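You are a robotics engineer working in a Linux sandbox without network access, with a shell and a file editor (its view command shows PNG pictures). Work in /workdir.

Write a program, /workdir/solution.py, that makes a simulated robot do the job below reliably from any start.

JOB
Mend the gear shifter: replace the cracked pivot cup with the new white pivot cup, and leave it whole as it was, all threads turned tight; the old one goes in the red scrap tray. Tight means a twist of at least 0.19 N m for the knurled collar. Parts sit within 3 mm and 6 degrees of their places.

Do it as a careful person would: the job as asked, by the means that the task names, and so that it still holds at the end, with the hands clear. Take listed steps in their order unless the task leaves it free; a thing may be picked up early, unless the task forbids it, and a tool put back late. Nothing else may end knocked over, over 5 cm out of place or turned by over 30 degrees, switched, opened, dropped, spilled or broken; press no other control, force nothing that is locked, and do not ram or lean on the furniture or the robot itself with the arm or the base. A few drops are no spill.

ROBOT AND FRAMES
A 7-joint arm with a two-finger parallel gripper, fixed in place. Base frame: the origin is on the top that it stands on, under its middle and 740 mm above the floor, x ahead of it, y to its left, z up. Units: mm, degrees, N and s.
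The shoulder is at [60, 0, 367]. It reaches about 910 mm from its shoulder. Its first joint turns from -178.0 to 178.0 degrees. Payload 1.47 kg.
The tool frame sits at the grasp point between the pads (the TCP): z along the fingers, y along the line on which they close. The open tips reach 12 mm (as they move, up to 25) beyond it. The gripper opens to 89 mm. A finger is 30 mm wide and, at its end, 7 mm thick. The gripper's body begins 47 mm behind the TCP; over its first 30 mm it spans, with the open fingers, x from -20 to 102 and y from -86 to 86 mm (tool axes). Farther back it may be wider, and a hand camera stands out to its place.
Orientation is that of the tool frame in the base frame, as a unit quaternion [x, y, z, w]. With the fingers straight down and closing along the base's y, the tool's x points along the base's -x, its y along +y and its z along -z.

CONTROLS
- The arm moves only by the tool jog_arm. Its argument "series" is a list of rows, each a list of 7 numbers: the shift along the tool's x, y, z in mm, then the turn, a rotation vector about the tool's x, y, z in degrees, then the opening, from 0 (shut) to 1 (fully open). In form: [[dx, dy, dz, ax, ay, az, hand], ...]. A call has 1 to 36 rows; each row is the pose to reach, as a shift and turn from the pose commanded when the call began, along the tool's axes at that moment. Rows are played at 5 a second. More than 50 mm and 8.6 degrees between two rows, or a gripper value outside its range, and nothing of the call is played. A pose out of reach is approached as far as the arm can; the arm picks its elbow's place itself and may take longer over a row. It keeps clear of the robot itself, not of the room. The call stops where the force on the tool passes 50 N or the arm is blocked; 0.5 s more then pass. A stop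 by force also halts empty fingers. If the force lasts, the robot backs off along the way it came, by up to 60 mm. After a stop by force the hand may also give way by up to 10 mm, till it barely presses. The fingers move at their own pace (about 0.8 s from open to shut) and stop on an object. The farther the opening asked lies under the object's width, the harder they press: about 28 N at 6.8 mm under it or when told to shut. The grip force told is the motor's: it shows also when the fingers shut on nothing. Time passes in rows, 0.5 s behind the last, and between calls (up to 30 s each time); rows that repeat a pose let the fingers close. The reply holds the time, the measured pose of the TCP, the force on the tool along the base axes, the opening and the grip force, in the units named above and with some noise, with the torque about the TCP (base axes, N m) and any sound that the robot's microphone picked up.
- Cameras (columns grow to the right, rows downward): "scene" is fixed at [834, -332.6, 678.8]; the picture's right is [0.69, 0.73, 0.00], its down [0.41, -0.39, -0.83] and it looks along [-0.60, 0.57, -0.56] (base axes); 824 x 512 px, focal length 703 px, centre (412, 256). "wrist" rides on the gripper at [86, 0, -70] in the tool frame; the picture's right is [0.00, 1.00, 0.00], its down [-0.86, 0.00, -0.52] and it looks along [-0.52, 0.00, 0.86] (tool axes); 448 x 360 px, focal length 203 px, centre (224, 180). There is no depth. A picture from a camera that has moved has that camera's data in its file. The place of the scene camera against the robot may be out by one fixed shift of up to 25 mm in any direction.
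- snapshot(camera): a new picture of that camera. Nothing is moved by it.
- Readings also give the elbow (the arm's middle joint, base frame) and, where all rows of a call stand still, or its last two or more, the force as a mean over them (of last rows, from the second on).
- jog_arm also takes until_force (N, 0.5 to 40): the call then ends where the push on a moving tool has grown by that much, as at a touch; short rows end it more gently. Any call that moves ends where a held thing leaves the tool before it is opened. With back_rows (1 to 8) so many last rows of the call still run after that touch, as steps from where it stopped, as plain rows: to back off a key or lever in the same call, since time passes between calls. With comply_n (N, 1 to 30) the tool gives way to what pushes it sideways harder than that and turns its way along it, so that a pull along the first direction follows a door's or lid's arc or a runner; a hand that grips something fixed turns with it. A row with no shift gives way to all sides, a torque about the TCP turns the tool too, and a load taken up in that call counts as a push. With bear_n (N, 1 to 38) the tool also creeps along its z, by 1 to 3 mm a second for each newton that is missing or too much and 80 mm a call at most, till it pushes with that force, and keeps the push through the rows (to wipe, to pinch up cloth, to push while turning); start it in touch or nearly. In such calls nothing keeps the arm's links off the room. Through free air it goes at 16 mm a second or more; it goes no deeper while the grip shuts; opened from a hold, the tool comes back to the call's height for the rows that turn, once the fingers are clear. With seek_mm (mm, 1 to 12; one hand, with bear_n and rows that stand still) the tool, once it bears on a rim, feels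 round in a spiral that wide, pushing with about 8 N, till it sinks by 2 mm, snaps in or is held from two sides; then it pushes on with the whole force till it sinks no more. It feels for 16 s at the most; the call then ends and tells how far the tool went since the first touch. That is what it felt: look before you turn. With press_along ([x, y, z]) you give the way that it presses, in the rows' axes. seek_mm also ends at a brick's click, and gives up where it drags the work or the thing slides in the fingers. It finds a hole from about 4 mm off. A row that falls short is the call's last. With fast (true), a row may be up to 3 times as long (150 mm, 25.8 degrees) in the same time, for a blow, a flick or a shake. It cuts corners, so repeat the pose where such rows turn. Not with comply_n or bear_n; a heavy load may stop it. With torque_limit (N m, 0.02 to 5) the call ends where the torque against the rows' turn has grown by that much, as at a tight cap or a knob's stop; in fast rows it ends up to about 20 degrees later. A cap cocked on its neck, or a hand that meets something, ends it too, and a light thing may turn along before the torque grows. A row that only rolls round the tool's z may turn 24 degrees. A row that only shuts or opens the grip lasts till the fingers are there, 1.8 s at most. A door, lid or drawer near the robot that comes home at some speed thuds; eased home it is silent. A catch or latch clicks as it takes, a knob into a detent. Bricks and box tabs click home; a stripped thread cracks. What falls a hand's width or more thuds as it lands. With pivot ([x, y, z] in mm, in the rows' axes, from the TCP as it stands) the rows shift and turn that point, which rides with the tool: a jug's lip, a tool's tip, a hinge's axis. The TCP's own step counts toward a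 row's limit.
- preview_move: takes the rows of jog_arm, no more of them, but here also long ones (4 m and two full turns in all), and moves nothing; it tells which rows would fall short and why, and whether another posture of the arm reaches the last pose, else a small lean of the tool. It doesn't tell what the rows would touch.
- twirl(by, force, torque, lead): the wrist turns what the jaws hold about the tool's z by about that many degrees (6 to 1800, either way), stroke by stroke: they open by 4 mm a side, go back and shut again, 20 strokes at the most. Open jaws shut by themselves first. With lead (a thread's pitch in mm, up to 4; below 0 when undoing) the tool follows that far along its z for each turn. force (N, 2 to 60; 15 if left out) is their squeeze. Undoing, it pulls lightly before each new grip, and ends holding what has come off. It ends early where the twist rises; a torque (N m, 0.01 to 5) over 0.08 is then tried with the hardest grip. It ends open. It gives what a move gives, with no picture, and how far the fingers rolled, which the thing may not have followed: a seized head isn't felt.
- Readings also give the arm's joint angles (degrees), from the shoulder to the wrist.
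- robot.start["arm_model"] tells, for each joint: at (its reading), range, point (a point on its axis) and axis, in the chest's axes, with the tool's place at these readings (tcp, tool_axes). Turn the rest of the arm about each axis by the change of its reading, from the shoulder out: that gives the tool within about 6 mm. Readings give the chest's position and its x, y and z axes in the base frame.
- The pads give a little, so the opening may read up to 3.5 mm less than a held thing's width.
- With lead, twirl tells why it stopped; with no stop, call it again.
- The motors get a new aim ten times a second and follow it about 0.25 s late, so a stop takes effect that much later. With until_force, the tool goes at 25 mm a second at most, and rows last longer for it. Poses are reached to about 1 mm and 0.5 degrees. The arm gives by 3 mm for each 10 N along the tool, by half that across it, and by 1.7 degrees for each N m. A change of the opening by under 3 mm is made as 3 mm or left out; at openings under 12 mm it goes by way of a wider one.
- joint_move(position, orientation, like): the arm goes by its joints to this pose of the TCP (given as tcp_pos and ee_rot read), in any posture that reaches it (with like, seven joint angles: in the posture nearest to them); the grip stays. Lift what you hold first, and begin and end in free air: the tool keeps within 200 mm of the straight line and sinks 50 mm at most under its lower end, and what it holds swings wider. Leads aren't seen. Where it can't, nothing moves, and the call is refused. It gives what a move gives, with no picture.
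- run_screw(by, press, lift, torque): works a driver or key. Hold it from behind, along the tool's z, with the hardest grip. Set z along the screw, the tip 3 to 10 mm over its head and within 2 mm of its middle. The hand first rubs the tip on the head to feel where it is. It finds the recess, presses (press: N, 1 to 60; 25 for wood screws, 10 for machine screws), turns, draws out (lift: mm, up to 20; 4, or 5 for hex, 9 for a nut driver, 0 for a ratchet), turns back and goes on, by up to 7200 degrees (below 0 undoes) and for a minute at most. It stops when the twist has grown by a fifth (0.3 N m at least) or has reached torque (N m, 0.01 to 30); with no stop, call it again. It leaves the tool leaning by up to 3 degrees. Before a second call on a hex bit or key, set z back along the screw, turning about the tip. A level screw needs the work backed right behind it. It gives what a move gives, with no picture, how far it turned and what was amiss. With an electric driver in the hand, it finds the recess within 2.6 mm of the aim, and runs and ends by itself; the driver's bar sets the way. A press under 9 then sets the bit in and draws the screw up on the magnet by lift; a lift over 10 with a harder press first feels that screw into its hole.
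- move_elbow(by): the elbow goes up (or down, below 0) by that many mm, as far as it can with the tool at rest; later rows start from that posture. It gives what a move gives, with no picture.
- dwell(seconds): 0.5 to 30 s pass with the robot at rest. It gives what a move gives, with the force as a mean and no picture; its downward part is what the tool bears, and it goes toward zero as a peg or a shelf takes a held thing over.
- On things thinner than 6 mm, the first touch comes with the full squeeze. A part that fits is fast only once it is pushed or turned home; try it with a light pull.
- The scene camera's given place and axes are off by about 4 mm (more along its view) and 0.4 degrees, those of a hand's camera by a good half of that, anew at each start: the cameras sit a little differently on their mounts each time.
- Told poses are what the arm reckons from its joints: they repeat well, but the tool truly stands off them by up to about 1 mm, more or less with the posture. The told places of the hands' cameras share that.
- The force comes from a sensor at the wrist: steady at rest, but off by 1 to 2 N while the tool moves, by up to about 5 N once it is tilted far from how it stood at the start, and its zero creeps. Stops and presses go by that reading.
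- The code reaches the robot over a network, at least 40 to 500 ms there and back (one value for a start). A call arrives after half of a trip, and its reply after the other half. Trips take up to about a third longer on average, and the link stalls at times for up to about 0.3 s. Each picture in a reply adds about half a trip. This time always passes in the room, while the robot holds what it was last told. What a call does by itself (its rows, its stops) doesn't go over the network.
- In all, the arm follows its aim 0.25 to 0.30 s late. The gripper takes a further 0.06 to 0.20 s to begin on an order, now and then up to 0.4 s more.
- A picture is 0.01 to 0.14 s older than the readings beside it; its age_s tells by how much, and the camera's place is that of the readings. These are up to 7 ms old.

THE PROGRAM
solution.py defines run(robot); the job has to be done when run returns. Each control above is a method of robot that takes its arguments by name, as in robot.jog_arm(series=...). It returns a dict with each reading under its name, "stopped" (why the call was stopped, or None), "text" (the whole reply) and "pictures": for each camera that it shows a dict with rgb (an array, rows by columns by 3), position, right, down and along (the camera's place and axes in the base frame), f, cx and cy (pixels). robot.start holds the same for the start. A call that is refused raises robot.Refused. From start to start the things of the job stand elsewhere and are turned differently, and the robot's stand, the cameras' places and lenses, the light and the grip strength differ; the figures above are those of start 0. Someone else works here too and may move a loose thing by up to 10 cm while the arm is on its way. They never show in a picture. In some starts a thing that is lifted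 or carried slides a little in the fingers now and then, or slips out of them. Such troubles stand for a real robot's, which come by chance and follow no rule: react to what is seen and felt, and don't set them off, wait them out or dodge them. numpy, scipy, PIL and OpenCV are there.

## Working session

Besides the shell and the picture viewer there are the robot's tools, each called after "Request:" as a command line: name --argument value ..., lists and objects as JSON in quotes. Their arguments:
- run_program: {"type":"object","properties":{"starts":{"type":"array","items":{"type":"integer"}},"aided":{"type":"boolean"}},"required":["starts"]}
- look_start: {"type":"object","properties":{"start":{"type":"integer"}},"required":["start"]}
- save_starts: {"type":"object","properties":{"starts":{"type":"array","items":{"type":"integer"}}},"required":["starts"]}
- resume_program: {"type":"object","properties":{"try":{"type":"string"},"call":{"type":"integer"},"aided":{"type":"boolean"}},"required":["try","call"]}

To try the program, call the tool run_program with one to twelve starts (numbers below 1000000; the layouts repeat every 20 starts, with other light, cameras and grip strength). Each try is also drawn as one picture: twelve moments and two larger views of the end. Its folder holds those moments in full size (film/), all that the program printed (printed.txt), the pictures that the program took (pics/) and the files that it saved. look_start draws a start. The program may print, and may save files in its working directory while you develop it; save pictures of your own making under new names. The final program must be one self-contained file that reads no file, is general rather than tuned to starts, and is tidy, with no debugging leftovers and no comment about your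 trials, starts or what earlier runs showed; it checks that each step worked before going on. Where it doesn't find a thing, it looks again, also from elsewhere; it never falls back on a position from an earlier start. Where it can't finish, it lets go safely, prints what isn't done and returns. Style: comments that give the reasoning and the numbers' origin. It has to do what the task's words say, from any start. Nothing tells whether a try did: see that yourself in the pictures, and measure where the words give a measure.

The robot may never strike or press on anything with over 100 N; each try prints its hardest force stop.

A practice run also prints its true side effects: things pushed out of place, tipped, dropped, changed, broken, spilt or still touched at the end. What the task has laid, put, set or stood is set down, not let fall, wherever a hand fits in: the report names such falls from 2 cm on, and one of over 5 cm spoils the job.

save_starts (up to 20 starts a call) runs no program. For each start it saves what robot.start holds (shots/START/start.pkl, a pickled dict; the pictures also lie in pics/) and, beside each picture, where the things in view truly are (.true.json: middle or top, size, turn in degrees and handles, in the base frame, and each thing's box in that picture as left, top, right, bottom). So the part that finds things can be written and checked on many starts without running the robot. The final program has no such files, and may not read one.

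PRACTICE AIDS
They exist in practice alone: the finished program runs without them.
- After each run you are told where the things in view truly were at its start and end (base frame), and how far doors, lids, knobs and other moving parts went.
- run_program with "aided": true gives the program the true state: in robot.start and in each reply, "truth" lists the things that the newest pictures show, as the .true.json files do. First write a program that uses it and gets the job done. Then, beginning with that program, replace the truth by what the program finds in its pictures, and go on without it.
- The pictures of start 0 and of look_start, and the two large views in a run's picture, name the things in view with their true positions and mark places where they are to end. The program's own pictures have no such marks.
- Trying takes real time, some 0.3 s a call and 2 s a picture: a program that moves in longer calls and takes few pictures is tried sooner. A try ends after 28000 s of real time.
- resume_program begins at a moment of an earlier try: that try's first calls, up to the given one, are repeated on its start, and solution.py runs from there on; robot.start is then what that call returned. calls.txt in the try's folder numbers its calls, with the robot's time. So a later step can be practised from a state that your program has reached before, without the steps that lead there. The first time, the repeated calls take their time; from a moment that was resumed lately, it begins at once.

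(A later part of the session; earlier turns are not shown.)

```bash
cd /workdir/dev && cat p4_place.py
```

```text
# -------------------------------------------------------------------------------- the workplace

SURVEY_HEIGHT = 480       # the hand is far above everything here, and the arm still reaches 590 out
SURE = 0.47               # fits of a thing that is there rate 0.55 to 0.9, those of other things below 0.4
LIKELY = 0.25             # worth a closer look


def price(gaps):
    """What the gaps along a way cost. 35 mm is ample; 10 mm is worth a long detour."""
    if min(gaps) <= 2:
        return np.inf
    prices = 200 / np.minimum(gaps, 35) - 200 / 35
    return prices.max() + prices.mean()


def roomiest(options, tightness):
    """Of (cost, option) pairs, the cheapest once the price of its tightness is added."""
    best, lowest = None, np.inf
    for cost, option in sorted(options, key=lambda pair: pair[0]):
        if cost >= lowest:
            break
        cost += tightness(option)
        if cost < lowest:
            best, lowest = option, cost
    if best is None:
        raise NoRoom("the hand has no room there")
    return best


class Workplace:
    """What is known of the room, and how the hand gets about in it and looks at it."""

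    def __init__(self, robot):
        self.robot, self.arm, self.kinematics = robot, Arm(robot), Kinematics(robot.start)
        picture = robot.start["pictures"]["wrist"]
        axes = Rotation.from_matrix(np.c_[picture["right"], picture["down"], picture["along"]]).as_matrix()
        self.mount = self.told_mount = self.arm.pose.inverse() @ Pose(picture["position"], axes)

        self.stand = Thing("robot's stand", None, STAND_SHAPE, solids=STAND_SOLIDS)
        self.stand.pose = Pose([0, 0, 0])
        self.housing = Thing("shifter", "red", HOUSING_SHAPE, 180, HOUSING_SOLIDS)
        self.leaflet = Thing("leaflet", "pale", LEAFLET_SHAPE, 360, LEAFLET_SOLIDS)
        self.tray = Thing("scrap tray", "red", TRAY_SHAPE, 180, TRAY_SOLIDS)
        self.holder = Thing("lever holder", "pale", HOLDER_SHAPE, 90)
        # The pinches keep the palm above the lever's top and the fingertips above the neck.
        # The boot is 57 mm wide, but hollow rubber: off the collar, it gives by 9 mm in the grip.
        self.boot = Part("dust boot", "dark", boot_shape(), seat=100, pinch=6, width=53)
        self.collar = Part("collar", "brass", COLLAR_SHAPE, seat=76, pinch=27, width=50)
        self.lever = Lever()
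        self.old_cup = Part("cracked cup", "brown", cup_shape("brown"), seat=66, pinch=25, width=30, sunk=19)
        self.new_cup = Part("white cup", "pale", cup_shape("pale"), seat=66, pinch=25, width=30, sunk=19)
        self.things = [self.stand, self.housing, self.leaflet, self.tray, self.holder,
                       self.boot, self.collar, self.lever, self.old_cup, self.new_cup]

        self.held = self.grip = None            # the carried part, and its pose in the tool's axes
        self.table_rgb = self.table_points = self.table_axes = self.table_edge = self.bare = None
        self.walls, self.elbow_room = [], None

    def known(self, but=()):
        return [thing for thing in self.things if thing.pose and thing is not self.held and thing not in but]

    def pile(self, place):
        """The things that stand on or in one another at that place."""
        return [thing for thing in self.known() if flat_distance(thing.pose.origin, place) < 15]

    def seated(self, part):
        return Pose(at_height(self.housing.pose.origin, part.seat))

    def snapped(self, part, pose):
        """Within 2.5 mm and 2.5 degrees, which the job allows, a part is on the axis or in its seat."""
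        seat = self.seated(part)
        if flat_distance(part.centre(pose), seat.origin) > 2.5 or pose.axis[2] < np.cos(np.radians(2.5)):
            return pose
        rise = pose.origin[2] - part.seat
        return seat.raised(rise) if abs(rise) > 2.5 else seat

    def on_shifter(self, part):
        return flat_distance(part.pose.origin, self.housing.pose.origin) < 0.1 and part is not self.held

    # ---- getting about

    def load(self):
        """Points of the held part in the tool's axes, as far down as it may have slid."""
        points = self.held.points[::4]
        return self.grip.apply(np.vstack([points, points - self.held.sag * UP]))

    def tightness(self, poses, but=()):
        """The price of the gaps that hand, load and forearm leave at these poses, and of a cramped
        posture; infinite if they meet something or are out of reach."""
        skin = hand_skin(self.held.opening if self.held else self.arm.opening)
        body = skin[skin[:, 2] < -10]
        if self.held:
            skin = np.vstack([skin, self.load()])
        obstacles, ground = self.known(but) + self.walls, [table_top] + [self.housing] * (self.housing in but)
        cost = price([min(distance_to(obstacles, pose.apply(skin)).min(), distance_to(ground, pose.apply(body)).min())
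                      for pose in poses])
        obstacles = self.known([self.stand]) + self.walls + [DECK, table_top]   # it minds its column itself
        gaps, leeways = [], []
        for pose in poses[::3]:
            joints = self.kinematics.solve(pose) if cost < np.inf else None
            if joints is None:
                return np.inf
            centres, radii = self.kinematics.forearm(joints)
            gaps.append((distance_to(obstacles, centres) - radii).min())
            leeways.append(self.kinematics.leeway(joints))
        return cost + price(gaps) + price(leeways)

    def overhang(self, poses):
        """The price of an elbow that swings out behind the robot's stand, as it does when the hand
        is near and high. A wall may be close there, and the camera can't tell how close."""
        postures = [self.kinematics.solve(pose) for pose in poses if self.walls and flat_distance(pose.origin, SHOULDER) < 400]
        beyond = [max(ELBOW_RADIUS - self.elbow_room(self.kinematics.elbow(joints)), 0)
                  for joints in postures if joints is not None]
        return max(beyond, default=0) + sum(beyond) / len(poses)

    def choose(self, options, but=()):
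        """The best of (cost, hand pose) pairs that can be reached from above."""
        def tightness(pose):
            near = [pose.raised(rise) for rise in (0, 20, 40, 60)]
            above = [overhead(pose, z) for z in np.arange(pose.origin[2] + 90, 400, 30)]
            return self.tightness(near + above, but) + self.overhang(near[::3])
        return roomiest(options, tightness)

    def hover(self, hand, things):
        """That hand pose, raised until fingers and load are well above those things."""
        lowest = hand.apply(self.load() if self.held else hand_skin(0))[:, 2].min()
        return hand.raised(max([thing.top() + 25 - lowest for thing in things] + [60]))

    def level_way(self, target, height, bulge):
        """Poses from over the hand to over the target, bowed sideways; the wrist never passes its end."""
        start, end = overhead(self.arm.aim, height), overhead(target, height)
        chord = end.origin - start.origin
        first = np.r_[self.arm.roll(), yaw_and_lean(start.axes)[1]]
        change = np.r_[roll_of(end), yaw_and_lean(end.axes)[1]] - first
        stations = [start]
        for k in fractions(max((np.linalg.norm(chord) + 2 * abs(bulge)) / 58, np.linalg.norm(change) / 30)):
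            roll, *lean = first + k * change
            place = start.origin + k * chord + bulge * np.sin(np.pi * k) * unit(np.cross(UP, chord))
            stations.append(hand_pose(place, roll) @ Pose([0, 0, 0], turn(lean)))
        return [start] + through(stations)

    def kept_low(self, way, lowest):
        """The same way as low as there is room, so that a load that slips has little height to fall."""
        heights = []
        for pose in way:
            height, allowed = pose.origin[2], self.tightness([pose]) + 2
            floor = max(lowest, height + 25 - table_top(pose.apply(self.load())).min())
            while height > floor and self.tightness([overhead(pose, height - 10)]) < allowed:
                height = max(height - 10, floor)
            heights.append(height)
        heights = ndimage.maximum_filter1d(heights, 3)      # clear between the poses as well
        return [overhead(pose, height) for pose, height in zip(way, heights)]

    def straighten(self):
        """Get out of a contorted posture; the joint move plans its own way, given some room."""
        pose = hand_pose(in_easy_reach(self.arm.aim.origin, 330), 0)
        for _ in range(3):
            if self.arm.set_posture(pose, self.kinematics.solve(pose)):
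                return
            self.arm.line(self.arm.aim.raised(50))

    def travel(self, target):
        """Go up, across and down to a pose in free air. Loose things may not be where they were
        last seen, so on any longer way the empty hand keeps above the tallest of them."""
        def climb(pose, first, last):
            return [overhead(pose, first + k * (last - first)) for k in fractions(abs(last - first) / 55)[:-1]]

        def tightness(height_and_bulge):
            poses = self.level_way(target, *height_and_bulge)[::-1]
            return self.tightness(poses) + self.overhang(poses[::2])

        if self.kinematics.leeway(self.arm.joints) < 0:
            self.straighten()
        start = self.arm.aim
        lowest = max(start.origin[2], target.origin[2])
        if flat_distance(start.origin, target.origin) > 30:
            above_all = self.hover(Pose([0, 0, 0], target.axes), self.known([self.stand, self.leaflet]))
            lowest = max(lowest, above_all.origin[2])
        ways = [((height - lowest + abs(bulge)) / 40, (height, bulge)) for bulge in (0, 100, -100, 200, -200)
                for height in np.arange(lowest, max(lowest, SURVEY_HEIGHT) + 1, 35)]
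        way = self.level_way(target, *roomiest(ways, tightness))
        if self.held:
            way = self.kept_low(way, min(start.origin[2], target.origin[2]))
        self.arm.follow(through([start] + climb(start, start.origin[2], way[0].origin[2]) + way[:1] + way))
        self.arm.set_posture(way[-1], self.kinematics.solve(way[-1]))   # undoes the elbow's drift
        if np.linalg.norm(way[-1].origin - target.origin) > 0.1:
            self.arm.follow(through([self.arm.aim] + climb(target, way[-1].origin[2], target.origin[2]) + [target]))

    # ---- looking

    def look(self, at_load=False):
        picture = self.robot.snapshot(camera="wrist")["pictures"]["wrist"]
        view = View(picture, self.arm.pose, self.mount, self.arm.width)
        if self.held and not at_load:
            view.hide([(self.arm.pose @ self.grip).apply(points) for _, points in self.held.shape])
        view.classify(np.median(view.rgb, axis=(0, 1)) if self.table_rgb is None else self.table_rgb)
        return view

    def panorama(self, place, count=3):
        """Pictures all round from high above a place, or from as near to that as the arm gets."""
        place = in_easy_reach(place, SURVEY_HEIGHT)
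        rolls = ((np.arange(count) + 0.5) * 360 / count - 180) * (-1 if self.arm.roll() > 0 else 1)
        self.travel(hand_pose(place, rolls[0]))
        views = [self.look()]
        for roll in rolls[1:]:
            self.arm.line(hand_pose(place, roll))
            views.append(self.look())
        return views

    def close_ups(self, place):
        """Pictures of a place from three sides, from as near as the hand has room."""
        inward = unit(at_height(self.housing.pose.origin - place, 0))
        place = place + (self.held.pinch if self.held else 0) * UP
        views = []
        for roll in (100, 0, -100) if self.arm.roll() > 0 else (-100, 0, 100):
            self.travel(self.choose([(rise / 8 + aside / 8 + abs(more) / 10,
                                      hand_pose(place + rise * UP + aside * inward, roll + more))
                                     for rise in (110, 160, 240, 360) for aside in (0, 60, 120, 200)
                                     for more in (0, 35, -35)]))
            views.append(self.look())
        return views

    def lookouts(self, first):
        """That place, and then others spread over the table but well away from its walls."""
        places = [first]
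        for place in sorted(self.bare, key=lambda p: flat_distance(p, first)):
            if (self.table_edge(place) > 150 and 340 < flat_distance(place, SHOULDER) < 580
                    and min(flat_distance(place, other) for other in places) > 220):
                places.append(place)
        return places

    def look_alikes(self, thing):
        """The leaflet shows pictures of all the parts; the robot is both dark and pale."""
        return [other for other in self.known([thing])
                if other in (self.stand, self.leaflet) or other.colour == thing.colour]

    def sight(self, thing):
        """Take one picture. If the thing is about where it should be, update its pose and say so."""
        views = [self.look().past(self.look_alikes(thing))]
        if self.on_shifter(thing):
            seated = self.seated(thing)
            pose, rating = best_fit(thing.built_in(), [seated, seated.raised(8)], views, RISING)
            pose = self.snapped(thing, pose)
        else:
            pose, rating = best_fit(thing, [thing.pose], views, SLIDING + TURNING * (thing is not self.lever))
        if rating > SURE:
            thing.pose = pose
        return rating > SURE

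    def slippage(self):
        """How far the held part is seen to have slid down in the fingers."""
        pose = self.arm.pose @ self.grip
        seen, rating = best_fit(self.held, [pose.raised(-k) for k in range(0, 41, 5)], [self.look(at_load=True)], RISING)
        return pose.origin[2] - seen.origin[2] if rating > SURE else 0.0

    def recognise(self, thing, views, grid, attitudes, levels=(0,), freedom=SLIDING + TURNING):
        """The likeliest pose of the thing over that grid, resting at one of these heights."""
        guesses = [thing.pose] if thing.pose else []
        for level in levels:
            for axes in attitudes:
                height = thing.centre(thing.resting(level * UP, axes))[2]
                peaks = grid.peaks(grid.blobs(views, thing.colour, height, thing.radius), 6)
                guesses += [thing.resting(peak + level * UP, axes) for peak in peaks if self.table_edge(peak) > -30]
        return best_fit(thing, guesses, views, freedom)

    def measure(self, thing, views, place):
        """How a thing stands, leans or lies near that place, and the rating. A part may also have
        fallen onto something, or into the shifter's socket, where its colour stands out least."""
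        grid, mark = Grid(place, 140, 4), thing.mark
        if not isinstance(thing, Part):
            return self.recognise(thing, views, grid, thing.attitudes())
        pose, _ = self.recognise(mark, [view.past([], self.table_edge) for view in views], grid,
                                 mark.attitudes(), (0, 35, 70, 100), SLIDING + RISING)
        centres = [mark.centre(pose) if pose else place]
        if flat_distance(place, self.housing.pose.origin) < 140:
            centres.append(at_height(self.housing.pose.origin, 95))
        pose, rating = max((fit_any_way(mark, centre, views) for centre in centres), key=lambda fit: fit[1])
        if thing is self.lever:
            mark.pose = pose
            pose, rating = fit_lever(mark.centre(), views)
        return self.snapped(thing, pose), rating

    def inspect(self, thing, place):
        """Measure a thing from close by, and again if it turns out to be off to one side."""
        for _ in range(3):
            views = [view.past(self.look_alikes(thing)) for view in self.close_ups(place)]
            pose, rating = self.measure(thing, views, place)
            if rating < LIKELY or np.linalg.norm(thing.centre(pose) - place) < 40:
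                break
            place = thing.centre(pose)
        if rating > SURE:
            thing.found_at(pose)
        return rating > SURE

    def search(self, thing):
        """Find a thing that has fallen or been moved: first where it last was, then all over."""
        last, mark = thing.centre(), thing.mark
        if self.inspect(thing, last):
            return
        for place in self.lookouts(last):
            views = [view.past(self.look_alikes(thing), self.table_edge) for view in self.panorama(place)]
            pose, rating = self.recognise(mark, views, Grid(place, 500, 5), mark.attitudes(), (0, 60))
            if rating > LIKELY and self.inspect(thing, mark.centre(pose)):
                return
        raise Failed(f"the {thing.name} is nowhere to be seen")

    def review(self):
        """Look whether somebody has moved any of the loose things, perhaps into the hand's way."""
        views = self.panorama(self.housing.pose.origin, 6)
        for thing in self.known([self.stand, self.housing, self.leaflet]):
            if not self.on_shifter(thing):
                pose, rating = self.recognise(thing, [view.past(self.look_alikes(thing)) for view in views],
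                                              Grid(thing.centre(), 140, 5), [thing.pose.axes])
                if rating > SURE and flat_distance(pose.origin, thing.pose.origin) > 20:
                    thing.pose = pose

    # ---- the first look round

    def map_table(self, views):
        """The table's edge, and the places on it that are bare for 45 mm all round."""
        grid = Grid(views[0].hand.origin, 800, 5)
        table = find_table([view.past([self.stand]) for view in views], grid)
        self.bare = grid.points[::4, ::4][grid.spacing * ndimage.distance_transform_edt(table)[::4, ::4] > 45]
        self.table_points = np.vstack([grid.points[table], FOOT[1]])
        self.table_axes = about_z(cv2.minAreaRect(self.table_points[:, :2].astype(np.float32))[2])
        self.table_edge = fence(self.table_points, self.table_axes)

    def refit_mount(self, shifter, views):
        """The told place of the camera is some mm out. True if the shifter's outline then fits."""
        mount, share = calibrate(shifter, [view.past([self.stand]) for view in views], self.told_mount)
        if share < 0.55:                                # 0.7 to 0.9 on the real shifter
            return False
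        self.mount = mount
        return True

    def spot_shifter(self, shifter, views):
        """It shows as a dark knob above a red plate. The bare table round it gives the grey."""
        views = [view.past([self.stand]) for view in views]
        grid = Grid(views[0].hand.origin, 600, 5)
        places = grid.peaks(np.sqrt(grid.blobs(views, "dark", 120, 28) * grid.blobs(views, "red", 5, 110)), 4)
        guesses = [shifter.resting(place, axes) for place in places for axes in shifter.attitudes()]
        shifter.pose, rating = best_fit(shifter, guesses, views, SLIDING + TURNING)
        if rating < 0.35 or not self.refit_mount(shifter, views):
            return False
        ring = shifter.pose.apply(lathe(None, (0, 135), (0, 150))[1])
        samples = [sample(view.rgb, view.project(ring))[sample(view.free, view.project(ring)) > 0.99] for view in views]
        self.table_rgb = np.median(np.vstack(samples), axis=0)
        return True

    def update(self, views):
        for view in views:
            view.camera = view.hand @ self.mount
            view.classify(self.table_rgb)

    def find_shifter(self, shifter):
        self.arm.line(overhead(self.arm.aim, SURVEY_HEIGHT))
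        views = self.panorama(self.arm.aim.origin)
        self.map_table(views)
        if not (self.spot_shifter(shifter, views)
                or any(self.spot_shifter(shifter, self.panorama(place, 6)) for place in self.lookouts(self.arm.aim.origin))):
            raise Failed("the shifter is nowhere to be seen")

    def find(self, thing, views):
        """Find a thing in these pictures, or else in more of them, which are added to the list.
        From this far, only the place of a small part can be told, not which way up it is."""
        middle = self.housing.pose.origin
        attitudes = thing.attitudes() if thing.symmetry else [np.eye(3)]
        for place in self.lookouts(middle):
            if place is not middle:
                views += self.panorama(place)
            pose, rating = self.recognise(thing, [view.past(self.known(), self.table_edge) for view in views],
                                          Grid(middle, 800, 5), attitudes)
            if rating > SURE:
                thing.pose = pose
                return True
        return False

    def survey(self):
        """Find everything, and measure the shifter's axis to within half a millimetre."""
        for thing in self.things[1:]:
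            thing.pose = None
        shifter = Thing("shifter", "red", HOUSING_SHAPE + boot_shape(self.boot.seat), 180)
        self.find_shifter(shifter)
        outward = heading(bearing(shifter.pose.origin - SHOULDER))      # farther out, the deck hides less
        views = self.panorama(SHOULDER + max(flat_distance(shifter.pose.origin, SHOULDER), 400) * outward, 6)
        if not self.spot_shifter(shifter, views):
            raise Failed("the shifter is not where it first seemed to be")
        self.housing.pose = shifter.pose
        self.update(views)
        self.map_table(views)
        if not self.find(self.leaflet, views):
            raise Failed("the leaflet, which the arm must keep clear of, is nowhere to be seen")
        # A wall may stand at any side of the table but the one from which the leaflet is read.
        # By touch, it is at least 12 mm beyond the end of the table's even grey.
        reader = self.leaflet.pose.apply([0, -1000, 0])
        self.walls = [fence(np.vstack([self.table_points, reader]), self.table_axes, 12)]
        self.elbow_room = fence(np.vstack([self.table_points, reader, self.stand.points]), self.table_axes, 12)

        close = []
        for roll, height in ((135, 215), (45, 190), (-45, 215), (-135, 190)):
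            move = self.arm.line if close else self.travel
            move(hand_pose(at_height(shifter.pose.origin, height), roll))
            close.append(self.look())
        if not self.refit_mount(shifter, close):
            raise Failed("the shifter does not look as it should")
        self.housing.pose = shifter.pose
        for part in (self.old_cup, self.lever, self.collar, self.boot):
            part.pose = self.seated(part)
        self.update(views)
        for thing in (self.tray, self.holder, self.new_cup):
            if not self.find(thing, views) and thing is not self.holder:
                raise Failed(f"the {thing.name} is nowhere to be seen")
```

```bash
cd /workdir/dev && cat p5_job.py | head -420
```

```text
# -------------------------------------------------------------------------------------- the job

PAD = 20                  # the pads take a part this far beyond the TCP, 5 mm from their tips
LEANS = (0, 15, -15, 25, -25, 33, -33, 45, 55)      # below -35 the camera would meet the table
LEAD = 1.5                # the collar's thread: mm a turn, and four turns long
STROKE = 128              # the hand turns the collar between this roll and its opposite
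TIGHT = 0.3               # N m: half as much again as asked for; the pads slip at about 0.4
ATTEMPTS = 5


class Job(Workplace):
    """Each step can be begun again from wherever a failed attempt has left its part."""

    # ---- taking a part

    def grasps(self, part, leans):
        """(cost, hand pose) pairs that close across the part, however it stands or lies."""
        axis, tilt = part.pose.axis, np.eye(3)
        if abs(axis[2]) > STEEP:
            tilt = turn_between(UP, axis * np.sign(axis[2]))
            pinch = part.pose.apply([0, 0, part.pinch if axis[2] > 0 else min(part.pinch, part.height - part.pinch)])
            yaws = bearing(pinch - SHOULDER) + 180 - np.array(ROLLS)
        else:
            pinch = part.pose.apply([0, 0, max(part.pinch, 18)])    # leaves the tips room to stand it up
            yaws = bearing(axis) + np.array([0, 180])
        for yaw in yaws:
            for lean in leans:
                axes = tilt @ hand_axes(yaw, lean)
                hand = Pose(pinch - PAD * axes[:, 2], axes)
                hand = hand.raised(max(2 - hand.apply(hand_skin(part.width))[:, 2].min(), 0))
                righting = self.righting_lean(hand.inverse() @ part.pose)
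                awkward = (abs(righting) / 5 + 10 * (abs(righting) > 1) + abs(lean) / 8
                           + 2 * max(righting - 95, -35 - righting, 0))
                if abs(roll_of(hand)) < 160:
                    yield abs(roll_of(hand)) / 15 + awkward, hand

    @staticmethod
    def righting_lean(grip):
        """The lean of the hand at which a part that is held like this is upright."""
        return float(np.degrees(np.arctan2(grip.axis[0], -grip.axis[2])))

    def pick(self, part, leans=LEANS):
        """Close the fingers on a part. It may be moved until the last moment, so it is looked at
        from above and once more between the open fingers."""
        arm = self.arm
        for attempt in range(ATTEMPTS):
            arm.set_opening(part.opening)
            planned, pile = part.centre(), self.pile(part.pose.origin)
            hand = self.choose(self.grasps(part, leans if len(pile) == 1 else [0]), pile)
            self.travel(self.hover(hand, pile))
            if not self.sight(part):
                self.search(part)
                continue
            shift = part.centre() - planned
            if np.linalg.norm(shift) > 8:
                continue
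            hand, planned = hand.shifted(shift), part.centre()
            above = self.hover(hand, pile)
            arm.line(above)
            if arm.line(hand, step=5, until_force=4):
                raise Failed(f"something is in the way to the {part.name}")
            if self.on_shifter(part) or self.sight(part) or attempt > 1:    # the fingers may hide it
                shift = part.centre() - planned
                if np.linalg.norm(shift) < 4:
                    arm.line(hand.shifted(shift))
                    if arm.grip(part.width):
                        self.grip = arm.aim.inverse() @ part.pose
                        return
                    arm.set_opening(part.opening)
            arm.line(above)
        raise Failed(f"the {part.name} could not be gripped")

    def take(self, part, leans=LEANS):
        """Pick a part and lift it clear of what it sits in or on."""
        self.pick(part, leans)
        if part is self.collar and self.on_shifter(part):
            self.unscrew()
        self.held = part
        if self.arm.line(self.hover(self.arm.aim, self.pile(part.pose.origin)), step=5, until_force=15):
            self.held = None
            raise Failed(f"the {part.name} is stuck")

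    def take_straight(self, part):
        """Hold a part along the fingers. One that has fallen over, or stands where only a leaning
        hand fits, is first stood up in the open."""
        for _ in range(ATTEMPTS):
            self.take(part)
            if abs(self.righting_lean(self.grip)) < 3:
                return
            self.park()
        raise Failed(f"the {part.name} could not be stood up")

    # ---- putting it down

    def placing(self, spots, lean=None, rolls=ROLLS, but=()):
        """The hand pose that rests the held part on the best of these (cost, place) pairs."""
        lean = self.righting_lean(self.grip) if lean is None else lean
        return self.choose([(cost + abs(roll) / 15,
                             self.held.resting(spot, hand_pose(spot, roll, lean).axes @ self.grip.axes) @ self.grip.inverse())
                            for cost, spot in spots for roll in rolls], but)

    def lower(self, hand, slack=22, seek=False):
        """Let the held part down until it bears. One that has slid in the fingers bears a little
        early; more than `slack` early, it has caught (nothing here is under 29 mm high)."""
        arm, depth = self.arm, hand.origin[2]
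        arm.line(hand.raised(arm.aim.origin[2] - depth))
        arm.to_height(depth - 6, step=2.5, until_force=4)
        if self.held is self.lever and arm.height > depth + slack:      # it alone can slide that far
            depth += self.slippage()
        if seek and arm.height > depth + slack:
            arm.follow([arm.aim] * 3, bear_n=8, seek_mm=6, press_along=(-UP @ arm.aim.axes).tolist())
            if arm.height > depth + 3:
                arm.to_height(depth - 6, step=2, until_force=4)
        if arm.height > depth + slack:
            raise Failed(f"the {self.held.name} caught on its way down")

    def let_go(self, part, pose, settles=False):
        """Open, draw back, and see that the part has stayed in that pose, or how it has settled."""
        self.arm.set_opening(part.opening)
        self.held, part.pose = None, pose
        self.arm.line(self.hover(self.arm.aim, self.pile(pose.origin)), step=12)
        if settles or pose.axis[2] < 0.99 or not self.sight(part):
            self.search(part)

    def free_spots(self):
        """A few (cost, place) pairs on the bare table: roomy, in easy reach and near the shifter."""
        reach = np.linalg.norm((self.bare - SHOULDER)[:, :2], axis=1)
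        spots = self.bare[(reach > 320) & (reach < 620)]
        room = np.min([distance_to(self.known() + [self.table_edge], spots + z * UP) for z in (10, 80, 150)], axis=0)
        costs = (np.linalg.norm(spots - self.housing.pose.origin, axis=1) / 10 - np.minimum(room, 130)) / 3
        chosen = []
        for i in np.argsort(costs):
            if len(chosen) < 6 and all(flat_distance(spots[i], spot) > 70 for _, spot in chosen):
                chosen.append((costs[i], spots[i]))
        return chosen

    def park(self):
        """Set the held part aside, as nearly upright as the hand can lean. From up to 45 degrees a
        squat part then tips onto its foot; one that was upside down gets as far as its side."""
        part, lean = self.held, self.righting_lean(self.grip)
        if part is self.lever:
            if self.stand_lever():
                return
            lean -= 90 * np.sign(lean)
        hand = self.placing(self.free_spots(), np.clip(lean, min(LEANS), max(LEANS)))
        self.travel(self.hover(hand, []))
        self.lower(hand)
        self.let_go(part, hand @ self.grip)

    def approach(self, thing, placing):
        """Bring the held part over a loose thing, which may have been moved; returns placing()."""
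        for _ in range(ATTEMPTS):
            planned, hand = thing.centre(), placing()
            self.travel(self.hover(hand, [thing]).raised(20))
            if not self.sight(thing):
                self.search(thing)
            elif flat_distance(thing.centre(), planned) < 8:
                return hand.shifted(thing.centre() - planned)
        raise Failed(f"the {thing.name} does not stay in its place")

    def stand_lever(self):
        """Upright, the lever keeps its seat ring. If the hand has no room at the holder, the hole
        of the parked collar serves as well. Picked up lying, it goes into the shifter's socket,
        which is wider, and high enough for a leaning hand. False if there is no room."""
        def placing(stand):
            floor = {self.holder: 4, self.collar: 0, self.housing: self.lever.seat}[stand]
            return self.placing([(0, stand.pose.origin + floor * UP)], but=self.pile(stand.pose.origin))

        straight = abs(self.righting_lean(self.grip)) < 3
        for stand in (self.holder, self.collar) if straight else (self.housing,):
            if not stand.pose or stand.pose.axis[2] < STEEP:
                continue
            try:
                hand = placing(stand)
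            except NoRoom:
                continue
            if straight:
                hand = self.approach(stand, lambda: placing(stand))
            else:
                self.travel(self.hover(hand, self.pile(stand.pose.origin)))
            self.lower(hand, seek=True)
            self.let_go(self.lever, hand @ self.grip, settles=stand is not self.holder)
            return True
        return False

    # ---- the thread

    def regrip_collar(self, roll):
        """The collar stays on its thread while the hand turns back."""
        collar = self.collar
        self.arm.set_opening(collar.width + 12)
        self.arm.roll_to(roll)
        self.arm.line(hand_pose(collar.pose.apply([0, 0, collar.pinch + PAD]), roll))
        if not self.arm.grip(collar.width):
            raise Failed("the collar is not between the fingers")

    def turn_collar(self, roll, **options):
        before = self.arm.roll()
        stopped = self.arm.roll_to(roll, LEAD, **options)
        height = self.collar.pose.origin[2] - LEAD * (self.arm.roll() - before) / 360
        self.collar.pose = Pose(at_height(self.collar.pose.origin, max(height, self.collar.seat)))
        return stopped

    def unscrew(self):
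        """Four turns take six strokes. After each, a light pull tells whether the collar is free."""
        for _ in range(10):
            self.turn_collar(-STROKE)
            level = self.arm.aim
            if not self.arm.line(level.raised(8), step=1, until_force=5):
                return
            self.arm.line(level)
            self.regrip_collar(STROKE)
        raise Failed("the collar does not come off its thread")

    def screw(self):
        """Run the collar down until it resists, then tighten it in steps of 3 degrees (0.05 N m)."""
        for _ in range(10):
            if self.turn_collar(STROKE, torque_limit=0.2):
                break
            self.regrip_collar(-STROKE)
        else:
            raise Failed("the collar does not take its thread")
        self.regrip_collar(0)
        for _ in range(25):
            self.arm.roll_to(self.arm.roll() + 3)
            if self.arm.twist > TIGHT:
                return
        raise Failed("the collar does not get tight")

    # ---- the steps

    def remove(self, part):
        if part is self.lever:
            self.take_straight(part)
        else:
            self.take(part)
        self.park()

    def scrap(self, part):
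        def placing():
            """The middle of the tray's floor, or as near to that as the arm gets with ease."""
            return self.placing([(np.hypot(x, y) / 5, self.tray.pose.apply([x, y, 4]))
                                 for x in (0, 22, -22, 44, -44) for y in (0, 16, -16)], lean, ROLLS[::2])

        def in_tray():
            return np.all(np.abs(self.tray.pose.local(part.centre())) < [68, 52, 30])

        try:
            self.take(part)
        except NoRoom:
            if in_tray():                               # it has slipped into a corner
                return
            raise
        lean = yaw_and_lean(self.arm.aim.axes)[1][1]
        try:
            hand = self.approach(self.tray, placing)
        except NoRoom:                                  # a hand that leans reaches farther
            lean = 33
            self.park()
            self.take(part, [lean])
            hand = self.approach(self.tray, placing)
        self.lower(hand)
        self.let_go(part, hand @ self.grip)
        if not in_tray():
            raise Failed(f"the {part.name} is not in the tray")

    def install(self, part):
        self.take_straight(part)
        threaded = part is self.collar
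        seat = at_height(self.housing.pose.origin, part.seat + 4 * LEAD * threaded)
        pile = self.pile(seat)
        hand = self.placing([(0, seat)], rolls=[-STROKE] if threaded else ROLLS, but=pile)
        self.travel(self.hover(hand, pile))
        # The cup can catch on the socket's rim, only 15 mm above its seat. The squeezed boot bears
        # on the collar, 12 mm above its seat; let go, it springs round and slides home.
        self.lower(hand, slack=9 if part is self.new_cup else 22, seek=True)
        if threaded:
            self.held, part.pose = None, Pose(seat)
            self.screw()
        self.let_go(part, self.seated(part))
        if not self.on_shifter(part) or part.pose.origin[2] != part.seat:
            raise Failed(f"the {part.name} is not in its seat")

    def regroup(self):
        """After a failed attempt: get the hand free and empty, and know where everything is."""
        arm, part = self.arm, self.held
        if part and arm.held_width is not None:
            arm.line(self.hover(arm.aim, self.pile(arm.aim.apply([0, 0, PAD]))), step=5, until_force=15)
            self.bare = self.bare[np.linalg.norm((self.bare - arm.aim.origin)[:, :2], axis=1) > 90]
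            self.park()                                 # elsewhere: something may have been put here
            return
        self.held = None
        if part:
            part.pose = part.resting(at_height(part.centre(arm.pose @ self.grip), 0), np.eye(3))
        self.back_off(215)
        if part:
            self.find_dropped(part)
        elif self.new_cup.pose:
            self.review()

    def find_dropped(self, part):
        self.arm.rest(3)                                # it may still be rolling
        if flat_distance(part.pose.origin, self.housing.pose.origin) < 10:  # it may be back in its seat
            part.found_at(self.seated(part))
            if self.sight(part):
                return
        self.search(part)

    def back_off(self, height):
        self.arm.set_opening(min(self.arm.width + 20, FULL_OPENING))
        try:
            self.arm.line(overhead(self.arm.aim, max(self.arm.height, height)), step=12)
        except Failed:
            self.straighten()

    def persist(self, step, *arguments):
        for attempt in range(ATTEMPTS):
            try:
                if attempt:
                    self.regroup()
                return step(*arguments)
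            except (Failed, self.robot.Refused) as trouble:
                print(f"Attempt {attempt + 1} failed: {trouble}.")
                if attempt == ATTEMPTS - 1:
                    raise

    def withdraw(self):
        """Leave the hand empty and well above the work; what it holds is set down first."""
        try:
            if self.held and self.arm.held_width is not None:
                self.arm.to_height(0, step=3, until_force=4)
            self.back_off(320)
        except (Failed, self.robot.Refused) as trouble:
            print(f"The hand could not be taken clear: {trouble}.")

    def mend(self):
        steps = [("find the shifter, the white cup and the tray", self.survey),
                 ("take off the dust boot", self.remove, self.boot),
                 ("unscrew the collar", self.remove, self.collar),
                 ("lift out the lever with its seat ring", self.remove, self.lever),
                 ("put the cracked cup in the scrap tray", self.scrap, self.old_cup),
                 ("put in the white cup", self.install, self.new_cup),
                 ("put back the lever with its seat ring", self.install, self.lever),
                 ("screw the collar on tight", self.install, self.collar),
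                 ("put back the dust boot", self.install, self.boot)]
        try:
            while steps:
                self.persist(*steps[0][1:])
                print(f"Done: {steps.pop(0)[0]}.")
        except (Failed, self.robot.Refused):
            print("Not done: " + "; ".join(step[0] for step in steps) + ".")
        self.withdraw()


def run(robot):
    Job(robot).mend()
```

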